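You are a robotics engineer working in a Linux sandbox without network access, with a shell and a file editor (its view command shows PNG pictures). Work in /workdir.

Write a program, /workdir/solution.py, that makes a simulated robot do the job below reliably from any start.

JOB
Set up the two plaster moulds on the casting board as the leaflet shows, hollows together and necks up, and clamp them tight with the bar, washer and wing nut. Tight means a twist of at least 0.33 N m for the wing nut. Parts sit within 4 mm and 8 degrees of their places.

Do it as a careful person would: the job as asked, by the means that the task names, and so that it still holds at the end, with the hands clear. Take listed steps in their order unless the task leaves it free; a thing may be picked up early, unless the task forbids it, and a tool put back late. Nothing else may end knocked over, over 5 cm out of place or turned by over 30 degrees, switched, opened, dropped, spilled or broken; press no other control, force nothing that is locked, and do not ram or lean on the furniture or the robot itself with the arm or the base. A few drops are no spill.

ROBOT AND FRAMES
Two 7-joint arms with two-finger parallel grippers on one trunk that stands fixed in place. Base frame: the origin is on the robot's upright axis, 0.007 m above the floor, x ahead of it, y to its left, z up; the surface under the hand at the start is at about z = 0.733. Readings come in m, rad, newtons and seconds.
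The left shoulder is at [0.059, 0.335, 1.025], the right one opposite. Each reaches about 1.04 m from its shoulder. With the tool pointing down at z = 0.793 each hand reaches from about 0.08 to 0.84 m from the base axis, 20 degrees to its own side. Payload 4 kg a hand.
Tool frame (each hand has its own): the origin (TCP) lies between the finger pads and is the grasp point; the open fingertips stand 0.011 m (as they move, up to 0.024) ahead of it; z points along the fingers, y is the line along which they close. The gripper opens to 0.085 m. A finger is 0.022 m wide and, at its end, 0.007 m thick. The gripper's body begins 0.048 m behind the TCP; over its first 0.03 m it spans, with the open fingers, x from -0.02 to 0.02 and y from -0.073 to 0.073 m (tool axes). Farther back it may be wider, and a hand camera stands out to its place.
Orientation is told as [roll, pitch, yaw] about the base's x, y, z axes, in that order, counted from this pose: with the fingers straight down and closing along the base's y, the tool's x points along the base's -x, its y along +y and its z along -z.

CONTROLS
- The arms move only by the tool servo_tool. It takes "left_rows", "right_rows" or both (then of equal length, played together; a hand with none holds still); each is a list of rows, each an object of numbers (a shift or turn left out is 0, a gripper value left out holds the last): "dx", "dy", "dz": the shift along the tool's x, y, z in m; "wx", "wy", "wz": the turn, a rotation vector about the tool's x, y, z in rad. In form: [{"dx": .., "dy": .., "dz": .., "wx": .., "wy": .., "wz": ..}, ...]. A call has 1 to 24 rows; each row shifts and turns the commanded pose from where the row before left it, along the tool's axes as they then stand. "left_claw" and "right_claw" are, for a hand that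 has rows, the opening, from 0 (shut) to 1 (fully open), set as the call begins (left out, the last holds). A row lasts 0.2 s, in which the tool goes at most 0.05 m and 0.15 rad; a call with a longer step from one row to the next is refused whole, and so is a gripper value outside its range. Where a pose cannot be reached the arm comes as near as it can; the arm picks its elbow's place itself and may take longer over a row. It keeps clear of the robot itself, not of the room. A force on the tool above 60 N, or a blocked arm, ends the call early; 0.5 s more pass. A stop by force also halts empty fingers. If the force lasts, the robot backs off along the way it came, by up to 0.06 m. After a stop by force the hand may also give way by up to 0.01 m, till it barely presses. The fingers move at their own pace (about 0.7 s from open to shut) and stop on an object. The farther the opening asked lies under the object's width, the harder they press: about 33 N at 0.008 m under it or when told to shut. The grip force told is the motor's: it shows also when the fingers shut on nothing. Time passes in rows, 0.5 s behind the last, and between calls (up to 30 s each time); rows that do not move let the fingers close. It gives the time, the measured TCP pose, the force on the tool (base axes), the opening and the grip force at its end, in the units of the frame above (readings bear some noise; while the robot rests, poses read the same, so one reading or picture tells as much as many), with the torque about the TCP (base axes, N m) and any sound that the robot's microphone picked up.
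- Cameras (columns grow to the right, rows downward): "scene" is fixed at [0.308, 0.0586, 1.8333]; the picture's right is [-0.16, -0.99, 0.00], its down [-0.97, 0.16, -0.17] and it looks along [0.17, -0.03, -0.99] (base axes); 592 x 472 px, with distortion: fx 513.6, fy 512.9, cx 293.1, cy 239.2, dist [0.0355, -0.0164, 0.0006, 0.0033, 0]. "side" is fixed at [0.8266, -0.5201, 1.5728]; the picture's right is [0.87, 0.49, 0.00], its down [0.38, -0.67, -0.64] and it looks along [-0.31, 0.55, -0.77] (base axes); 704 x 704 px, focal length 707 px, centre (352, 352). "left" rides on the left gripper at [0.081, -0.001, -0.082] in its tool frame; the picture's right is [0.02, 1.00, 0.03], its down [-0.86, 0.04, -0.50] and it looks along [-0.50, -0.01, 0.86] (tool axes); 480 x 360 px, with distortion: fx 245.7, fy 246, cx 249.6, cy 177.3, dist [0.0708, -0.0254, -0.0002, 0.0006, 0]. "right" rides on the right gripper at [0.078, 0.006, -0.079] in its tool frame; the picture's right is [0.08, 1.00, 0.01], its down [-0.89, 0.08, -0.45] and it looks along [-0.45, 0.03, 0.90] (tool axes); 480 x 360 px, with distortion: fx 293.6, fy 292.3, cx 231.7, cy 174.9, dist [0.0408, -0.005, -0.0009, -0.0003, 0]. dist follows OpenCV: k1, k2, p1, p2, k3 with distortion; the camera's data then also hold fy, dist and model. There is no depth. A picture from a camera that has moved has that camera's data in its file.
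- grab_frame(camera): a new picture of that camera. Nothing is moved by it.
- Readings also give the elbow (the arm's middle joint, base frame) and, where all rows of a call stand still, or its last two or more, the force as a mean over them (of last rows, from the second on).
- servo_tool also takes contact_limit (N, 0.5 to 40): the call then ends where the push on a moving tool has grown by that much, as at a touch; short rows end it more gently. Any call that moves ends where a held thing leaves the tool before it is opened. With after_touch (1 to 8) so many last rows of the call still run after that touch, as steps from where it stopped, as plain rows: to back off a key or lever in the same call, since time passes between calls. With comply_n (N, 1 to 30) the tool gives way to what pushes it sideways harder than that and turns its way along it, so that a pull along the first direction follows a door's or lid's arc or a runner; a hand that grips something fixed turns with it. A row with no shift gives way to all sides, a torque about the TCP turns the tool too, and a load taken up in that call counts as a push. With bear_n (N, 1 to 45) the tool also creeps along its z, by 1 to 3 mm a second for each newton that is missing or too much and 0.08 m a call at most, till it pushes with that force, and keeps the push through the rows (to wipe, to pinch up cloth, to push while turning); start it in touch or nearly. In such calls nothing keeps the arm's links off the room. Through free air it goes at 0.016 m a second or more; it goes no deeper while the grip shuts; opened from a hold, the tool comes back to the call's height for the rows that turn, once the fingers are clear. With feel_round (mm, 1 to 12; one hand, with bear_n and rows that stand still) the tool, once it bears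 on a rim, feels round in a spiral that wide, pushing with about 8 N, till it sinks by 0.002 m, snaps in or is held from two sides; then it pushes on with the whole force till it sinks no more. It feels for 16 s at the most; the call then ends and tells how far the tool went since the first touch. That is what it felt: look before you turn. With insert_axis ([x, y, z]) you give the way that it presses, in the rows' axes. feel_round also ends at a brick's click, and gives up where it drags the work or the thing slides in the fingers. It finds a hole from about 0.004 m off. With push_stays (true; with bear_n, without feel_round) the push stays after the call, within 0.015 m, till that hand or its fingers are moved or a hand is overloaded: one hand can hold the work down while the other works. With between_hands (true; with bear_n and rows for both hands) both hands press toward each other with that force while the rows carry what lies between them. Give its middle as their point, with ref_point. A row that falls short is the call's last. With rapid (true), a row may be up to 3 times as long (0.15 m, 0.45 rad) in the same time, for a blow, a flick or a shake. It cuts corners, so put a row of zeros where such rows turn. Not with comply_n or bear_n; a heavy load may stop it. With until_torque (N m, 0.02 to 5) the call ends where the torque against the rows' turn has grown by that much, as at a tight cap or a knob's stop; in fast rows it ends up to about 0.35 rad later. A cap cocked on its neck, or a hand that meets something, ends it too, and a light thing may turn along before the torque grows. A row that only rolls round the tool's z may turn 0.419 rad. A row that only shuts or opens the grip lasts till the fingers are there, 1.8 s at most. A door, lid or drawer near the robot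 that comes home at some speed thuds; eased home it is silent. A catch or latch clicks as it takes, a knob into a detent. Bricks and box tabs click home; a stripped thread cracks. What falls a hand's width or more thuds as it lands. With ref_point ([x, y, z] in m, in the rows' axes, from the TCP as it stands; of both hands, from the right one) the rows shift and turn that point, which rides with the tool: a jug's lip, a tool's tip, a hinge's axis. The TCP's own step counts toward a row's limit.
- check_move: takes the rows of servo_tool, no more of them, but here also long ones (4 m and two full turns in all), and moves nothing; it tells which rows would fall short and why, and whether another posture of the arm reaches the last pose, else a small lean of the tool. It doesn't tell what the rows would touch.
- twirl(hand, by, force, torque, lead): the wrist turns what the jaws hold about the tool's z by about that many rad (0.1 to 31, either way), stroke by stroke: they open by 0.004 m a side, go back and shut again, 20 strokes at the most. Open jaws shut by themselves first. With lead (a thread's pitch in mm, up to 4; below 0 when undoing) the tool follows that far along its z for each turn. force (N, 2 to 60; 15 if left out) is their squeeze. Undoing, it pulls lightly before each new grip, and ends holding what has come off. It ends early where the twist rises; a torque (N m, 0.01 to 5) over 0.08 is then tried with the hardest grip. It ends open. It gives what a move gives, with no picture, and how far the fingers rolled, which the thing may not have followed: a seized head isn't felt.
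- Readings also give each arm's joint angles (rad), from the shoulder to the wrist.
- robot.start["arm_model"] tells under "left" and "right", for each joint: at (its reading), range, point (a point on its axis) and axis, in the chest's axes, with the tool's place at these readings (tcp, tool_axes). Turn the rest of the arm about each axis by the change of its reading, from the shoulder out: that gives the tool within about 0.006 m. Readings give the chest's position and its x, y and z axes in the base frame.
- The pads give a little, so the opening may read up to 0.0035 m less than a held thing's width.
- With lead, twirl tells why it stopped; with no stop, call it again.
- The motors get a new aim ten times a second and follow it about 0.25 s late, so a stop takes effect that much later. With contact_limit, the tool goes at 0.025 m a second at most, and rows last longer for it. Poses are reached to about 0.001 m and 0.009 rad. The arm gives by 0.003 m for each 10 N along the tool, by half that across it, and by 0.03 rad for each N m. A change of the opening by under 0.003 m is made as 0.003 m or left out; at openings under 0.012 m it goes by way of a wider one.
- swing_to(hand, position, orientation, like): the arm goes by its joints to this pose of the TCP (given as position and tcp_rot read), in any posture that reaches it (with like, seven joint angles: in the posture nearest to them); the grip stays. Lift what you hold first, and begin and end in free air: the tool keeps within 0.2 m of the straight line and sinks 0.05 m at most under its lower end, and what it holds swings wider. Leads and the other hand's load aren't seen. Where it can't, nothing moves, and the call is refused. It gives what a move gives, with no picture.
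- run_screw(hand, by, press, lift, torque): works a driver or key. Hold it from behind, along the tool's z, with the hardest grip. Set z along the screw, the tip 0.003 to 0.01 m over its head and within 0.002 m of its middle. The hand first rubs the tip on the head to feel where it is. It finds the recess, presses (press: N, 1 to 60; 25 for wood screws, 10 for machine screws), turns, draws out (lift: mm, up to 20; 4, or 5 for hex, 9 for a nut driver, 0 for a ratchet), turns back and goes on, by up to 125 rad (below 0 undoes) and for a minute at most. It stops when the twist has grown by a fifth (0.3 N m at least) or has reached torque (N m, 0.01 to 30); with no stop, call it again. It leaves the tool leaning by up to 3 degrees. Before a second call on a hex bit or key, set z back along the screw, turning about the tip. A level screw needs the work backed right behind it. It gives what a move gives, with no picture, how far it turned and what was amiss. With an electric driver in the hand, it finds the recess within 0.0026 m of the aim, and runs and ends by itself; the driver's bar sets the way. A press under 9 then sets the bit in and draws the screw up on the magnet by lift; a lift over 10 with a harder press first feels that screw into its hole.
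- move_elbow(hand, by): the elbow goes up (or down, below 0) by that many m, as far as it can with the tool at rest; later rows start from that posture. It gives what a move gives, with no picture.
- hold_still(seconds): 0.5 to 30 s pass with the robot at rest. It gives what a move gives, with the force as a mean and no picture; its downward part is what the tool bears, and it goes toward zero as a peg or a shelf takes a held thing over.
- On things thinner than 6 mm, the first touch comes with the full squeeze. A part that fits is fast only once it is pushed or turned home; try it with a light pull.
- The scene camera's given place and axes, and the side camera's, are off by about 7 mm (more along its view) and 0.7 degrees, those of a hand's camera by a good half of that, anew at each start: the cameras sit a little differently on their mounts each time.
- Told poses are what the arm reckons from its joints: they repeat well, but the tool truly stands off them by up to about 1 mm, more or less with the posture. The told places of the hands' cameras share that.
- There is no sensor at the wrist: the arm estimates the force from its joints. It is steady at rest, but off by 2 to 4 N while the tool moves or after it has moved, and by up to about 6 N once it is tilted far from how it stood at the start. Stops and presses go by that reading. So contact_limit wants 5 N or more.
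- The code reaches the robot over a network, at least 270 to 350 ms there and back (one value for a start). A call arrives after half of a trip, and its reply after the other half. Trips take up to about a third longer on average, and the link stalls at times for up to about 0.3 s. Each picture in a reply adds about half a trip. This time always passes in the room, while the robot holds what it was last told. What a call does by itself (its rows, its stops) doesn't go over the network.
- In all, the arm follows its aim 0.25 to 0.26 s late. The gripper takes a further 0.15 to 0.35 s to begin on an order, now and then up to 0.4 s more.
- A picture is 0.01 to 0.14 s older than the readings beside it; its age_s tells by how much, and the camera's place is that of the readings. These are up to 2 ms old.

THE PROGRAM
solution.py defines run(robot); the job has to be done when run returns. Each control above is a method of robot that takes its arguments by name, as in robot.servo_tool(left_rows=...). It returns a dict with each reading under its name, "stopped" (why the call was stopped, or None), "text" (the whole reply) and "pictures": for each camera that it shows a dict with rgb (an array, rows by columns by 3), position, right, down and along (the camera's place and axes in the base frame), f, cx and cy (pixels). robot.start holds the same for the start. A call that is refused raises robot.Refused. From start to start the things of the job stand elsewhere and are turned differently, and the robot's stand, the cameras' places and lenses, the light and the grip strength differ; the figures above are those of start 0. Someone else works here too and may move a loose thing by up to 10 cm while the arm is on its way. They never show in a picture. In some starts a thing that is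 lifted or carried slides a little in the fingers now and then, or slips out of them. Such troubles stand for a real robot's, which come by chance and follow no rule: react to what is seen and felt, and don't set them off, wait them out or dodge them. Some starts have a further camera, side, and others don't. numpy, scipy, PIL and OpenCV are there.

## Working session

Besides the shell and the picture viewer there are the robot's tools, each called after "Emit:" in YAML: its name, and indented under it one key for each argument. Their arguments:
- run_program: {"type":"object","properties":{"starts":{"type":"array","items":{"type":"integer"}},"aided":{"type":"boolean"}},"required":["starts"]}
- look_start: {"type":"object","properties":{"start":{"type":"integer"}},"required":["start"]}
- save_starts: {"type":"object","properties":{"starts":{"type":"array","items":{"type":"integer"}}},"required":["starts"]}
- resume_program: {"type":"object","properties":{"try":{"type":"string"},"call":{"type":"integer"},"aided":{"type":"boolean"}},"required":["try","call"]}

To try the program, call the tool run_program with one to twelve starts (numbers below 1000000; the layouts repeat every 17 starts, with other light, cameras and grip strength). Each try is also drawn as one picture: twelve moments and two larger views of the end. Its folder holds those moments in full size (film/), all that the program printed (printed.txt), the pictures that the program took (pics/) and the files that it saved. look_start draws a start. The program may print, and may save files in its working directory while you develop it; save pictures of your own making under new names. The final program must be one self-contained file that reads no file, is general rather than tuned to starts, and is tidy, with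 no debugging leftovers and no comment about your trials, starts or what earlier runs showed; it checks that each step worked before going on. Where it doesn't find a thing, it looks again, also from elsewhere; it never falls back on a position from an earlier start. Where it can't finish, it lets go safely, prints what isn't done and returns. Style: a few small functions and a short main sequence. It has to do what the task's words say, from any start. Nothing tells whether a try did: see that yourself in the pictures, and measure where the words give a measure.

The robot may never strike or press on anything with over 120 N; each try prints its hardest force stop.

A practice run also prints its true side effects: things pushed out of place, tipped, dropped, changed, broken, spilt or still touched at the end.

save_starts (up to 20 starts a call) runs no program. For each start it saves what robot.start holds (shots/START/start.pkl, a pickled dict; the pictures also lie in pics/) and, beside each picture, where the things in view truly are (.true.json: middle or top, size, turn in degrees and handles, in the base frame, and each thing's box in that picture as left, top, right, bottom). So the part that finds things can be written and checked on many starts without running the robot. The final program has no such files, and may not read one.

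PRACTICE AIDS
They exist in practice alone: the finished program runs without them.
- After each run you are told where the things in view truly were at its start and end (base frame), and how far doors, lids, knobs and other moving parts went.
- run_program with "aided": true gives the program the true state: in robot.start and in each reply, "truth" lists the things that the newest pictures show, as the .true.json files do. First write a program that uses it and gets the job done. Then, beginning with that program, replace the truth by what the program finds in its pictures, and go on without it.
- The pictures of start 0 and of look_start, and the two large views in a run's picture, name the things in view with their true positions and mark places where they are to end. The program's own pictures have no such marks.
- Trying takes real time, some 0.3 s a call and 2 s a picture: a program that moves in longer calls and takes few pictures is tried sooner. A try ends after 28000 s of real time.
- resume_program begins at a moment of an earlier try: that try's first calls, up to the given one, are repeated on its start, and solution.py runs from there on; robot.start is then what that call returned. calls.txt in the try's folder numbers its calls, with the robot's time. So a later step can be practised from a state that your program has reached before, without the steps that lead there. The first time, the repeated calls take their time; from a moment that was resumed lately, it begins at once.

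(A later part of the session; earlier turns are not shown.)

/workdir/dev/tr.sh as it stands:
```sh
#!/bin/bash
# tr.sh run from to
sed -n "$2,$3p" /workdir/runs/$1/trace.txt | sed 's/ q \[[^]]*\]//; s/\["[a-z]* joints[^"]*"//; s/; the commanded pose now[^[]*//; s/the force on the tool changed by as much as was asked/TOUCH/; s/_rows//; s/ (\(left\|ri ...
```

View /tmp/m.jpg

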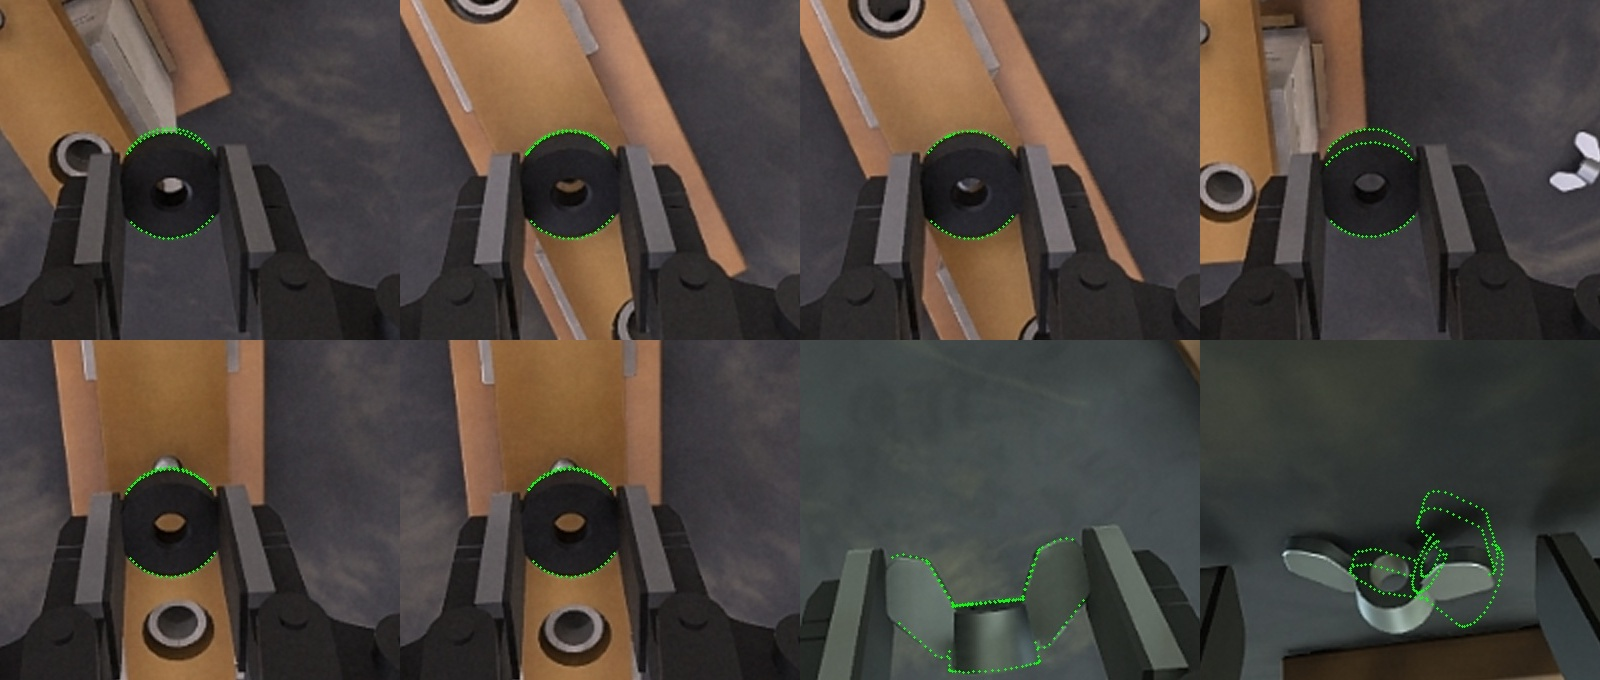

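```bash
cd /workdir && grep -A9 "^\[31[0-9]\] MOVE" runs/018_start2/log.txt | cut -c1-140; dev/tr.sh 018_start2 326 331 200; echo; grep -h -A1 "MOVE wing nut.*SIDE" runs/018_start*/log.txt | grep MOVE | cut -c1-130 | awk '!s[substr($0,index($0,"tilts"),14)]++'; dev/tr.sh 018_start5 280 296 330; grep -A12 "^\[27[0-9]\] MOVE" runs/018_start5/log.txt | cut -c1-140
```

```text
[312] MOVE wing nut left SIDE cost 7.21 from [728.9  57.9 762.7] to [656.5 251.7 763.6] tilts [10. 10.] w 42 gap 9 cpu 32
[314]    review wing nut 0.78 (0.78 0.64) moved 1.6 err [-1.6  1.4 -0.7] yaw -0.1 tilt 115.0/115
[316]    review wing nut 0.81 (0.81 0.62) moved 0.3 err [-1.6  1.1 -0.6] yaw -0.1 tilt 115.0/115
[318]    review wing nut 0.75 (0.75 0.61) moved 1.0 err [-0.9  0.9 -0.3] yaw -0.3 tilt 115.0/115
[326]    held wing nut share 0.68 [   2.9   -0.2   -3.1    1.4 -111.8   -0.6]
[326]        err [ 1.1 -0.3  2.7] yaw -0.8 tilt 121.5/114
[331]   found wing nut [655.5 251.2 744.3] 0.82 err [-0.5  0.2  0.3] yaw -0.1 tilt 115.0/115
[331] MOVE wing nut left SIDE cost 6.99 from [659.3 249.1 761.7] to [576.  260.4 761.6] tilts [-0. -0.] w 42 gap 9 cpu 33
[335]    review wing nut 0.79 (0.79 0.64) moved 0.5 err [-0.7  0.5  0.3] yaw 0.2 tilt 115.0/115
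[337]    review wing nut 0.85 (0.85 0.78) moved 0.6 err [-0.6  0.2  0.3] yaw -0.4 tilt 115.0/115
326 look {camera: left}
327 servo {left: (10, [-45.2, 0.6, 185.2, -5.2, 113.3, -4.6]), contact_limit: 7} -> t736 [653.7 252.2 766.9] F [-0.2, 0.0, -1.7] T [0.06, 0.02, 0.16] o 0.0424 g 57.8  ]
328 servo {left: (4, [-2.3, -0.4, 7.3, 1.1, 0.1, 2.7]), contact_limit: 7} -> t738 [653.7 252.  762.5] F [-1.6, -1.0, 4.7] T [0.21, 0.15, 0.15] o 0.0424 g 56.7  ]
329 servo {left: (1, [0.0, 0.0, 0.0, 0.0, 0.0, 0.0]), left_claw: 0.64} -> t740 [653.6 252.2 762.5] F [0.0, -0.1, -0.6] T [0.19, 0.13, 0.1] o 0.0543 g 0.1  ]
330 servo {left: (5, [19.7, 0.3, -67.2, 0.0, -0.0, -0.0])} -> t742 [653.3 252.5 829.5] F [0.8, 1.1, -2.0] T [-0.11, 0.12, -0.1] o 0.0543 g 0.0  ]
331 look {camera: left}

[575] MOVE wing nut left SIDE cost 1.50 from [400.3 235.4 757.9] to [550.  279.9 760.1] tilts [-40.   54.9] w 43 gap 9 cpu 59
[593] MOVE wing nut right SIDE cost 1.78 from [403.  270.1 758.5] to [608.6 286.  755.7] tilts [-30.   64.9] w 43 gap 9 cpu 61
[607] MOVE wing nut right SIDE cost 1.86 from [404.9 268.9 758.9] to [ 473.8 -161.6  753.8] tilts [-25.   69.9] w 43 gap 9 cpu 62
[628] MOVE wing nut right SIDE cost 1.53 from [404.  255.4 758.4] to [608.2 285.7 758.2] tilts [-35.   59.9] w 43 gap 9 cpu 65
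[253] MOVE wing nut left SIDE cost 7.04 from [ 281.  -114.9  771. ] to [604.  299.  771.7] tilts [0. 0.] w 48 gap 9 cpu 33
[312] MOVE wing nut left SIDE cost 7.21 from [728.9  57.9 762.7] to [656.5 251.7 763.6] tilts [10. 10.] w 42 gap 9 cpu 32
[331] MOVE wing nut left SIDE cost 6.99 from [659.3 249.1 761.7] to [576.  260.4 761.6] tilts [-0. -0.] w 42 gap 9 cpu 33
[425] MOVE wing nut left SIDE cost 1.45 from [576.9 271.4 761.1] to [ 578.7 -210.   767.5] tilts [ 50.  -44.9] w 42 gap 9 cpu 46
280 servo {left: (1, [-2.3, 0.0, -3.2, -0.0, 0.0, -0.0])} -> t657 [489.6  66.8 761.8] F [0.4, 2.4, -3.4] T [-0.43, -0.13, -0.2] o 0.0609 g 0.0  ]
281 servo {left: (1, [0.0, 0.0, 0.0, 0.0, 0.0, 0.0]), left_claw: 0.35} -> t659 [489.7  66.7 762.1] F [0.3, 2.6, -2.8] T [-0.44, -0.14, -0.21] o 0.042 g 39.2  ]
282 servo {left: (3, [-17.2, -0.1, -24.6, -0.0, 0.0, 0.0])} -> t660 [490.3  66.2 792.2] F [1.0, 1.6, -2.4] T [-0.38, 0.18, -0.01] o 0.042 g 39.6  ]
283 servo {left: (6, [-94.2, -0.2, -135.5, -1.0, -0.0, 0.0])} -> t663 [489.6  66.  956.9] F [1.2, 1.5, -2.9] T [-0.27, 0.23, -0.07] o 0.042 g 39.1  ]
284 swing_to {hand: left} REFUSED it found no way there; nothing moved
285 servo {left: (21, [-27.5, -66.5, -51.1, -489.6, 960.7, 2199.9])} -> t668 [455.    4.1 955.5] F [1.2, 0.7, -2.4] T [-0.03, 0.29, 0.15] o 0.042 g 39.0  [left hand out of reach, approached as far as the arm can: row 16 (row 16: joint 6, 7 at its end (1 is at the shoulder); short by 0.005 m and 0.105 rad), "left joints allow a t
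286 look {camera: left}
287 servo {left: (10, [-151.5, -49.3, 92.8, -149.8, 299.3, 641.7]), contact_limit: 7} -> t670 [452.2   4.1 944.8] F [1.5, -0.5, -1.0] T [-0.05, 0.38, 0.32] o 0.042 g 39.1  [left hand out of reach, approached as far as the arm can: row 1 (row 1: joint 6, 7 at its end (1 is at the shoulder); short by 0.009 m and 0.035 rad), "left 
288 servo {left: (24, [-53.6, -25.6, 40.1, -56.4, 117.7, 251.3]), contact_limit: 7} -> t674 [442.3   2.8 900.7] F [3.0, -0.4, -2.1] T [0.21, 0.33, 0.39] o 0.042 g 40.0  [left hand out of reach, approached as far as the arm can: row 19 (row 19: joint 6, 7 at its end (1 is at the shoulder); short by 0.003 m and 0.017 rad), "left j
289 servo {left: (24, [-62.8, -13.0, 32.1, -56.4, 117.7, 251.3]), contact_limit: 7} -> t676 [441.4   3.2 894.6] F [3.3, 0.1, -1.8] T [-0.03, 0.49, 0.67] o 0.042 g 39.1  [left hand out of reach, approached as far as the arm can: row 3 (row 3: joint 6, 7 at its end (1 is at the shoulder); short by 0.003 m and 0.017 rad), "left joi
290 servo {left: (11, [-30.6, -1.1, 12.0, -25.8, 53.9, 115.2]), contact_limit: 7} -> t677 [440.2   2.7 891.1] F [2.2, 0.5, -2.6] T [0.06, 0.15, 0.33] o 0.042 g 38.7  [left hand out of reach, approached as far as the arm can: row 2 (row 2: joint 6, 7 at its end (1 is at the shoulder); short by 0.003 m and 0.017 rad), "left joints
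291 servo {left: (1, [0.0, 0.0, 0.0, 0.0, 0.0, 0.0]), left_claw: 0.64} -> t678 [440.2   2.6 891.2] F [2.4, 0.6, -2.6] T [0.09, 0.16, 0.34] o 0.0552 g 0.0  , heard: thud]
292 servo {left: (5, [46.0, 24.4, -46.8, 0.0, 0.0, 0.0])} -> t680 [440.1   2.8 898.7] F [1.2, -0.7, -4.0] T [0.28, 0.01, -0.13] o 0.0552 g 0.0  [left hand out of reach, approached as far as the arm can: row 1 (row 1: joint 6, 7 at its end (1 is at the shoulder); short by 0.007 m and 0.0 rad), "left joints allow a turn about the 
293 look {camera: left}
294 servo {left: (3, [19.7, 10.4, -20.1, 0.0, 0.0, 0.0])} -> t683 [438.2   4.3 907.8] F [1.7, -0.9, -4.6] T [0.43, 0.15, 0.08] o 0.0552 g 0.0  [left hand out of reach, approached as far as the arm can: row 2 (row 2: joint 6, 7 at its end (1 is at the shoulder); short by 0.011 m and 0.0 rad), "left joints allow a turn about the t
295 servo {left: (2, [34.7, 21.4, -37.4, 2.0, 7.1, 3.7])} -> t684 [436.6   4.9 916. ] F [2.0, 0.6, -5.1] T [0.19, 0.14, 0.07] o 0.0552 g 0.1  [left hand out of reach, approached as far as the arm can: row 1 (row 1: joint 6, 7 at its end (1 is at the shoulder); short by 0.02 m and 0.017 rad), "left joints allow a turn about the t
296 swing {hand: left} -> t691 [440.8 -69.6 954.9] F [1.6, -0.7, -2.0] T [0.15, 0.17, 0.19] o 0.0552 g 0.0  []
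[271] MOVE wing nut left SIDE cost 1.53 from [489.8  66.6 762.9] to [441.6 -22.  761.8] tilts [-35.   59.9] w 42 gap 9 cpu 33
[275]    review wing nut 0.82 (0.82 0.71) moved 0.8 err [ 0.1 -0.3  0.1] yaw -0.4 tilt 115.0/115
[277]    review wing nut 0.56 (0.34 0.66) moved 0.6 err [ 0.  -0.8 -0.1] yaw -0.1 tilt 115.0/115
[284] REFUSED swing_to it found no way there; nothing moved
[286]    held wing nut share 0.63 [ -0.9  -0.2   0.1   0.7 -23.6   1.4]
[286]        err [ 0.2 -1.1 -0.7] yaw -19.8 tilt 48.6/48
[293]   found wing nut [448.2 -56.2 743.1] 0.80 err [-0.8 -0.2  0.1] yaw -0.6 tilt 115.0/115
[293] MOVE wing nut left SIDE cost 1.50 from [440.6 -69.6 761.9] to [506.6 -52.  763.8] tilts [-40.   54.9] w 42 gap 9 cpu 35
[299]    review wing nut 0.76 (0.76 0.67) moved 0.6 err [-0.3 -0.4  0.1] yaw -0.7 tilt 115.0/115
[301]    review wing nut 0.58 (0.33 0.68) moved 0.7 err [-0.7 -0.4 -0. ] yaw -1.5 tilt 115.0/115
[309]    held wing nut share 0.70 [ -0.5  -0.1  -0.2   1.1 -13.9  -0.8]
[309]        err [-0.5 -0.8 -1.2] yaw 0.1 tilt 20.8/20
[314]   found wing nut [519.2 -43.  747.8] 0.76 err [-0.8 -1.  -0.2] yaw 0.2 tilt 0.0/0
```

```bash
cd /workdir && grep -m1 -A26 "MOVE wing nut" runs/018_start0/log.txt | cut -c1-140; echo; grep -m1 -A40 "MOVE wing nut" runs/018_start4/log.txt | grep -v review | cut -c1-140 | head -24
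```

```text
[575] MOVE wing nut left SIDE cost 1.50 from [400.3 235.4 757.9] to [550.  279.9 760.1] tilts [-40.   54.9] w 43 gap 9 cpu 59
[580]    review wing nut 0.83 (0.83 0.66) moved 1.1 err [0.2 1.1 0.4] yaw 0.5 tilt 115.0/115
[582]    review wing nut 0.56 (0.41 0.66) moved 0.8 err [0.1 0.9 0.3] yaw -1.0 tilt 115.0/115
[587] MOVE wing nut left SIDE cost 1.50 from [400.3 236.3 757.9] to [550.  279.9 760.1] tilts [-40.   54.9] w 43 gap 9 cpu 60
[593]    review wing nut 0.53 (0.22 0.17) moved 47.9 err [ 2.6 -1.2 -0.7] yaw -12.0 tilt 115.0/98
[593] MOVE wing nut right SIDE cost 1.78 from [403.  270.1 758.5] to [608.6 286.  755.7] tilts [-30.   64.9] w 43 gap 9 cpu 61
[600]    review wing nut 0.67 (0.64 0.33) moved 2.8 err [ 1.1 -1.1 -0.8] yaw -8.6 tilt 115.0/98
[602]    review wing nut 0.59 (0.59 0.28) moved 4.0 err [ 2.5 -1.9 -0.7] yaw -14.9 tilt 115.0/98
[607] MOVE wing nut right SIDE cost 1.86 from [404.9 268.9 758.9] to [ 473.8 -161.6  753.8] tilts [-25.   69.9] w 43 gap 9 cpu 62
[611]    review wing nut 0.62 (0.46 0.36) moved 12.1 err [ 2.8  1.3 -0.7] yaw -7.6 tilt 115.0/98
[611] MOVE wing nut right SIDE cost 1.50 from [399.7 264.3 757.9] to [530.1 260.  760.1] tilts [-40.   54.9] w 43 gap 9 cpu 63
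[615]    review wing nut 0.70 (0.70 0.35) moved 4.7 err [ 1.3 -1.2 -0.9] yaw -12.5 tilt 115.0/98
[617]    review wing nut 0.53 (0.51 0.29) moved 8.2 err [-2.5  0.8 -1. ] yaw -2.2 tilt 115.0/98
[622] MOVE wing nut right SIDE cost 1.50 from [394.2 262.4 757.6] to [530.1 260.  760.1] tilts [-40.   54.9] w 43 gap 9 cpu 64
[628]    review wing nut 0.63 (0.24 0.18) moved 11.1 err [ 1.4 -1.5 -1.1] yaw -13.6 tilt 115.0/98
[628] MOVE wing nut right SIDE cost 1.53 from [404.  255.4 758.4] to [608.2 285.7 758.2] tilts [-35.   59.9] w 43 gap 9 cpu 65
[634]    review wing nut 0.68 (0.68 0.34) moved 1.7 err [ 1.3 -0.9 -1.3] yaw -10.7 tilt 115.0/98
[636]    review wing nut 0.50 (0.50 0.30) moved 4.9 err [ 3.8 -0.3 -1.2] yaw -17.0 tilt 115.0/98
[641] MOVE wing nut right SIDE cost 1.53 from [406.4 257.4 758.3] to [608.2 285.7 758.2] tilts [-35.   59.9] w 43 gap 9 cpu 66
[647]    review wing nut 0.56 (0.35 0.26) moved 23.0 err [ 3.   3.2 -1.2] yaw 12.0 tilt 115.0/98
[651] END cpu 66

[265] MOVE wing nut left SIDE cost 6.99 from [643.9  81.1 755.5] to [658.3  62.1 755.6] tilts [-0. -0.] w 44 gap 9 cpu 32
[279]    held wing nut share 0.62 [  0.3   0.1   0.6  -0.1 -82.3   0.1]
[279]        err [-0.7  1.2 -0.6] yaw -0.1 tilt 119.8/115
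[284]   found wing nut [657.3  63.  738.8] 0.85 err [ 0.3 -0.  -0.2] yaw 0.1 tilt 115.0/115
[284] MOVE wing nut left SIDE cost 6.99 from [659.5  59.1 755.6] to [652.3 142.1 755.6] tilts [0. 0.] w 44 gap 9 cpu 33
[300]    held wing nut share 0.70 [ 0.3 -0.1 -0.8  0.3  4.  -1. ]
[300]        err [-0.2  0.5 -0.4] yaw 0.1 tilt 115.2/115
[305]   found wing nut [650.4 144.8 738.7] 0.85 err [ 0.4 -0.2 -0.3] yaw 0.0 tilt 115.0/115
[305] MOVE wing nut left SIDE cost 7.01 from [652.6 140.9 755.5] to [647.7 142.1 755.6] tilts [0. 0.] w 44 gap 9 cpu 34
[321]    held wing nut share 0.55 [-0.1  0.3 -0.8 -0.   9.3  0.7]
[321]        err [ 0.1 -0.1  0.1] yaw 0.2 tilt 115.4/115
[326]   found wing nut [650.3 146.1 738.7] 0.74 err [ 0.3  0.1 -0.3] yaw -0.6 tilt 115.0/115
[326] MOVE wing nut left SIDE cost 6.99 from [648.  142.2 755.6] to [472.1 215.7 755.6] tilts [0. 0.] w 44 gap 9 cpu 35
[342]    held wing nut share 0.65 [ 0.3 -0.1 -1.5  0.3 -7.  -0.3]
[342]        err [0.3 0.4 0.1] yaw -0.2 tilt 114.5/114
[347]   found wing nut [475.3 217.4 738.6] 0.75 err [ 0.3 -0.6 -0.4] yaw -0.3 tilt 115.0/115
[347] MOVE wing nut left SIDE cost 1.50 from [462.1 209.9 757. ] to [ 540.4 -270.   759.4] tilts [-40.   54.9] w 44 gap 9 cpu 37
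[363]    held wing nut share 0.58 [ 1.   0.1 -2.  -0.1 -6.2 -1.3]
[363]        err [-1.1 -0.5  0.9] yaw 0.2 tilt 20.5/20
[368]   found wing nut [ 559.5 -270.8  743.5] 0.70 err [ 0.5 -0.8 -0.5] yaw -0.1 tilt 0.0/0
[368] MOVE wing nut right seat cost 0.00 from [ 559.5 -270.8  762.7] to [510.2 -24.3 923.7] tilts [0. 0.] w 44 gap 9 cpu 38
[398]   found wing nut [ 537.3 -354.6  743.2] 0.63 err [-0.7 -0.6 -0.8] yaw 0.2 tilt 0.0/0
[398] MOVE wing nut right seat cost 0.00 from [ 537.3 -354.6  762.3] to [510.2 -24.3 923.7] tilts [0. 0.] w 44 gap 9 cpu 43
```

```bash
cd /workdir && wc -l src/*.py && cat src/a_geometry.py src/b_shape.py
```

```text
   67 src/a_geometry.py
  180 src/b_shape.py
  161 src/d_view.py
  280 src/e_search.py
  129 src/f_arm.py
  132 src/g_plan.py
  179 src/h_bench.py
  236 src/i_work.py
 1364 total
"""Sets up two plaster moulds on the casting board and clamps them with bar, washer and wing nut.

Things are found by fitting their edges to the pictures of the hand cameras. A pose is a 4 x 4 matrix in the
base frame; a part's own frame has its origin in the middle of its underside.
"""
import dataclasses
import functools
import itertools

import cv2
import numpy as np
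from scipy.spatial.transform import Rotation

MM = 1e-3
UP = np.array([0.0, 0.0, 1.0])


# ---------------------------------------------------------------- poses

def shift(x=0.0, y=0.0, z=0.0):
    pose = np.eye(4)
    pose[:3, 3] = x, y, z
    return pose


def turn(x=0.0, y=0.0, z=0.0):
    pose = np.eye(4)
    pose[:3, :3] = cv2.Rodrigues(np.array([x, y, z], float))[0]
    return pose


def nudge(six):
    return shift(*six[:3]) @ turn(*six[3:6])


def level(x, y, z, yaw=0.0):
    return shift(x, y, z) @ turn(z=yaw)


def inv(pose):
    return np.linalg.inv(pose)


def apply(pose, points):
    return np.asarray(points) @ pose[:3, :3].T + pose[:3, 3]


def rotvec(pose):
    return Rotation.from_matrix(pose[:3, :3]).as_rotvec()


def yaw_of(pose):
    return np.arctan2(pose[1, 0], pose[0, 0])


def norm(vectors):
    return np.linalg.norm(vectors, axis=-1)


def unit(vectors):
    return vectors / np.maximum(norm(vectors), 1e-12)[..., None]


def dot(a, b):
    return np.sum(a * b, -1)


# ---------------------------------------------------------------- shapes

BLOCK_RESTS = [(0, 90), (90, 0), (0, 180)]


class Shape:
    """Points on a thing's edges, with the faces that meet there, and boxes that fill it. Drawn in mm."""

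    def __init__(self, name, size, stuff, period, rests=(), pits=()):
        self.name, self.stuff = name, stuff
        self.size = np.array(size) * MM
        self.period = period                # the smallest turn about z that leaves it looking the same
        self.rests = [turn(*np.radians(rest)) for rest in [(0, 0), *rests]]     # how it can lie on the table
        self.pits = np.array(pits, float).reshape(-1, 3) * MM                   # mouths of holes that look dark
        self.edges = np.zeros((0, 4, 3))    # point, direction, two face normals
        self.smooth = np.zeros(0, bool)     # edges that show in outline only
        self.boxes = np.zeros((0, 2, 3))
        self.pinches = []

    def pinch(self, yaw, width, height, bite, cost=0.0):
        """It can be held across y, turned by yaw, at this height, with the fingertips up to bite beyond."""
        self.pinches.append((yaw, np.array([width, height, bite]) * MM, cost))
        return self

    def edge(self, a, b, face1, face2, smooth=False):
        count = int(np.ceil(norm(b - a) / max(1.5, self.size.max() / MM / 45)))
        rows = [[(a + (b - a) * (i + 0.5) / count) * MM, unit(b - a), face1, face2] for i in range(count)]
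        self.edges = np.concatenate([self.edges, rows])
        self.smooth = np.append(self.smooth, [smooth] * count)

    def wall(self, feet, heads, rounded=False):
        """A wall between two outlines, with the material on their left."""
        faces = unit(np.cross(feet[1:] - feet[:-1], heads[:-1] - feet[:-1]))
        lid = np.round(unit(heads.mean(0) - feet.mean(0)))
        for i, face in enumerate(faces):
            self.edge(heads[i], heads[i + 1], face, lid)
            self.edge(feet[i], feet[i + 1], face, -lid)
            if i or np.allclose(feet[0], feet[-1]):
                self.edge(feet[i], heads[i], face, faces[i - 1], rounded)
        return self

    def line(self, outline, face=UP):
        for a, b in zip(outline, outline[1:]):
            self.edge(a, b, face, face)
        return self

    def fill(self, length, width, low, high, x=0.0, y=0.0):
        box = [[x - length / 2, y - width / 2, low], [x + length / 2, y + width / 2, high]]
        self.boxes = np.concatenate([self.boxes, np.array([box]) * MM])
        return self

    def block(self, length, width, low, high, x=0.0, y=0.0):
        self.wall(rectangle(length, width, low, x, y), rectangle(length, width, high, x, y))
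        return self.fill(length, width, low, high, x, y)

    def cone(self, radius, low, top_radius, high):
        for a, b in ((1.84, 0.76), (1.4, 1.4), (0.76, 1.84)):
            self.fill(a * top_radius, b * top_radius, low, high)
        return self.wall(circle(radius, low), circle(top_radius, high), rounded=True)

    def without(self, where):
        keep = ~where(*(self.edges[:, 0].T / MM))
        self.edges, self.smooth = self.edges[keep], self.smooth[keep]
        return self

    def rescale(self, factor):
        for lengths in (self.size, self.boxes, self.pits, self.edges[:, 0], *(pinch[1] for pinch in self.pinches)):
            lengths *= factor

    def middle(self, pose):
        return apply(pose, [0, 0, self.size[2] / 2])


class Thing:
    """A shape at a pose, with how well the pictures bore that out."""

    def __init__(self, shape, pose, score=0.0):
        self.shape, self.pose, self.score = shape, pose, score

    def middle(self):
        return self.shape.middle(self.pose)


def rectangle(length, width, z, x=0.0, y=0.0):
    corners = np.array([[-1, -1, 0], [1, -1, 0], [1, 1, 0], [-1, 1, 0], [-1, -1, 0]])
    return corners * [length / 2, width / 2, 0] + [x, y, z]


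def circle(radius, z, x=0.0, share=1.0):
    angles = np.linspace(-np.pi, np.pi, int(24 * share) + 1) * share
    return np.column_stack([x + radius * np.cos(angles), radius * np.sin(angles), z + 0 * angles])


def board_shape():
    board = Shape("casting board", (256, 120, 175.6), "wood", np.pi).block(254.5, 118.8, 0, 19.4)
    for x in (-66, 66):
        for side in (-1, 1):
            board.block(56.1, 6.2, 19.4, 26.6, x, 32.7 * side).block(6.2, 40.2, 19.4, 26.6, x + 43.7 * side)
    return board.cone(3.4, 22, 3.4, 130).cone(4.1, 130, 4.1, 173).line(circle(11.2, 22)).line(circle(3, 175.5))


def foot_shape():
    foot = Shape("mould foot", (76, 54, 25), "white", np.pi, BLOCK_RESTS)
    foot.wall(rectangle(76, 54, 0), rectangle(76, 54, 25)).line(rectangle(64.2, 42.3, 25)).line(circle(11, 15.6))
    for side in (-1, 1):
        foot.fill(76, 5.8, 15, 25, y=24.1 * side).fill(5.8, 54, 15, 25, x=35.1 * side)
    return foot.fill(76, 54, 0, 15).pinch(0, 54, 18, 8).pinch(np.pi / 2, 76, 18, 8, cost=0.5)


def half_shape():
    """The hollow faces -x."""
    half = Shape("mould half", (38, 54, 85.3), "white", 2 * np.pi, [*BLOCK_RESTS, (0, -90), (-90, 0)])
    half.block(38.1, 54.2, 9.4, 75.7).fill(29.3, 36.6, 0, 85.3, -4.4)
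    half.wall(rectangle(29.3, 36.6, 0, -4.4), rectangle(31.8, 41.5, 9.4, -3.15))
    half.wall(rectangle(31.8, 41.5, 75.7, -3.15), rectangle(29.3, 36.6, 85.3, -4.4))
    half.without(lambda x, y, z: (x < -19) & (np.abs(y) < np.where(z > 85, 8, np.where(z < 0.1, 12, 20.5))))
    half.line(circle(7.9, 85.3, -19, 0.5)).line(circle(12, 0, -19, 0.5), -UP)
    vase = ((12, 0), (15, 10), (17.3, 22), (17.8, 34), (13.7, 51), (7.5, 63), (6.5, 74), (7.9, 85.3))
    for side in (-1, 1):
        half.line(np.array([[-19.05, radius * side, z] for radius, z in vase]), np.array([-1, 0, 0]))
    for height, cost in ((64, 0.0), (42, 0.3), (21, 0.5)):
        half.pinch(0, 54.2, height, 10, cost)
    return half.pinch(np.pi / 2, 38.1, 64, 10, cost=0.5)


def collar_shape():
    collar = Shape("mould collar", (76, 54, 34.8), "white", np.pi, BLOCK_RESTS, pits=[0, 0, 34.8])
    collar.block(76, 54, 0, 25).cone(12.5, 25, 11.1, 34.8).line(circle(7.7, 34.8)).line(rectangle(64.2, 42.3, 0), -UP)
    return collar.pinch(0, 54, 14, 10).pinch(np.pi / 2, 76, 14, 10, cost=0.5)


def bar_shape():
    bar = Shape("clamp bar", (196, 42, 14), "wood", np.pi, pits=[[-66, 0, 7], [66, 0, 7]]).block(196.1, 42.2, 0, 13.8)
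    for z, face in ((13.8, UP), (0, -UP)):
        bar.line(circle(4.55, z), face).line(circle(13.5, z, -66), face).line(circle(13.5, z, 66), face)
    return bar.pinch(0, 42.2, 8, 5.5)


def washer_shape():
    washer = Shape("washer", (28, 28, 9), "dark", 0.0, pits=circle(1.5, 7)[::6]).cone(14, 0, 14, 8.8)
    for yaw in np.arange(8) * np.pi / 8:
        washer.pinch(yaw, 27.5, 5, 3.3)
    return washer.line(circle(4.5, 8.2)).line(circle(4.5, 0), -UP)


def nut_shape():
    """The wings spread along y."""
    nut = Shape("wing nut", (19, 45.4, 23.7), "steel", np.pi, [(0, 115)]).cone(9.5, 0, 7.7, 12)
    nut.line(circle(4.2, 0), -UP).line(circle(4.2, 12))
    wing = np.array([[0, 8.8, 2.5], [0, 11.3, 2.5], [0, 22.7, 13], [0, 22, 21], [0, 20.5, 23], [0, 18, 23.7],
                     [0, 12.5, 21.8], [0, 7.3, 12]])
    for outline, y in ((wing, 1), (wing[::-1] * [1, -1, 1], -1)):
        nut.wall(outline - [2, 0, 0], outline + [2, 0, 0], rounded=True)
        nut.fill(4, 9, 13, 21.5, y=17.2 * y).fill(4, 8.5, 8.5, 15, y=13.3 * y).fill(4, 6, 4, 12, y=9.8 * y)
    return nut.pinch(0, 45.4, 17, 8)


def finger_shape():
    """The edges of the open fingers that the hand's camera sees, in the tool frame."""
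    fingers = Shape("fingers", (22, 30, 38), "dark", np.pi)
    for side in (-1, 1):
        for line in ([[-10.85, 42.6, -24], [-10.85, 42.6, 7]], [[-8, 42.6, 11.15], [8, 42.6, 11.15]]):
            fingers.line(np.array(line) * [1, side, 1], np.array([0, -side, 0]))
        for line in ([[11, 44.05, -24], [11, 44.05, 7]], [[11, 49.25, 7], [11, 49.25, -26.15], [11, 44.3, -26.15]]):
            fingers.line(np.array(line) * [1, side, 1], np.array([1, 0, 0]))
    return fingers


def leaflet_shape():
    """Its origin is the middle of its front edge, from which it leans back along +x."""
    leaflet = Shape("leaflet", (193, 420, 120), "white", 2 * np.pi)
    for k in range(1, 27):
        leaflet.fill(193 - 5.1 * k, 419, 10 * k - 10, 10 * k, x=96.5 + 2.55 * k)
    return leaflet.line(np.array([[61, 210, 121.0], [0, 210, 1], [0, -210, 1], [61, -210, 121]]))


def corners(boxes):
    return np.stack([np.where(pick, boxes[:, 0], boxes[:, 1]) for pick in itertools.product((0, 1), repeat=3)], 1)
```

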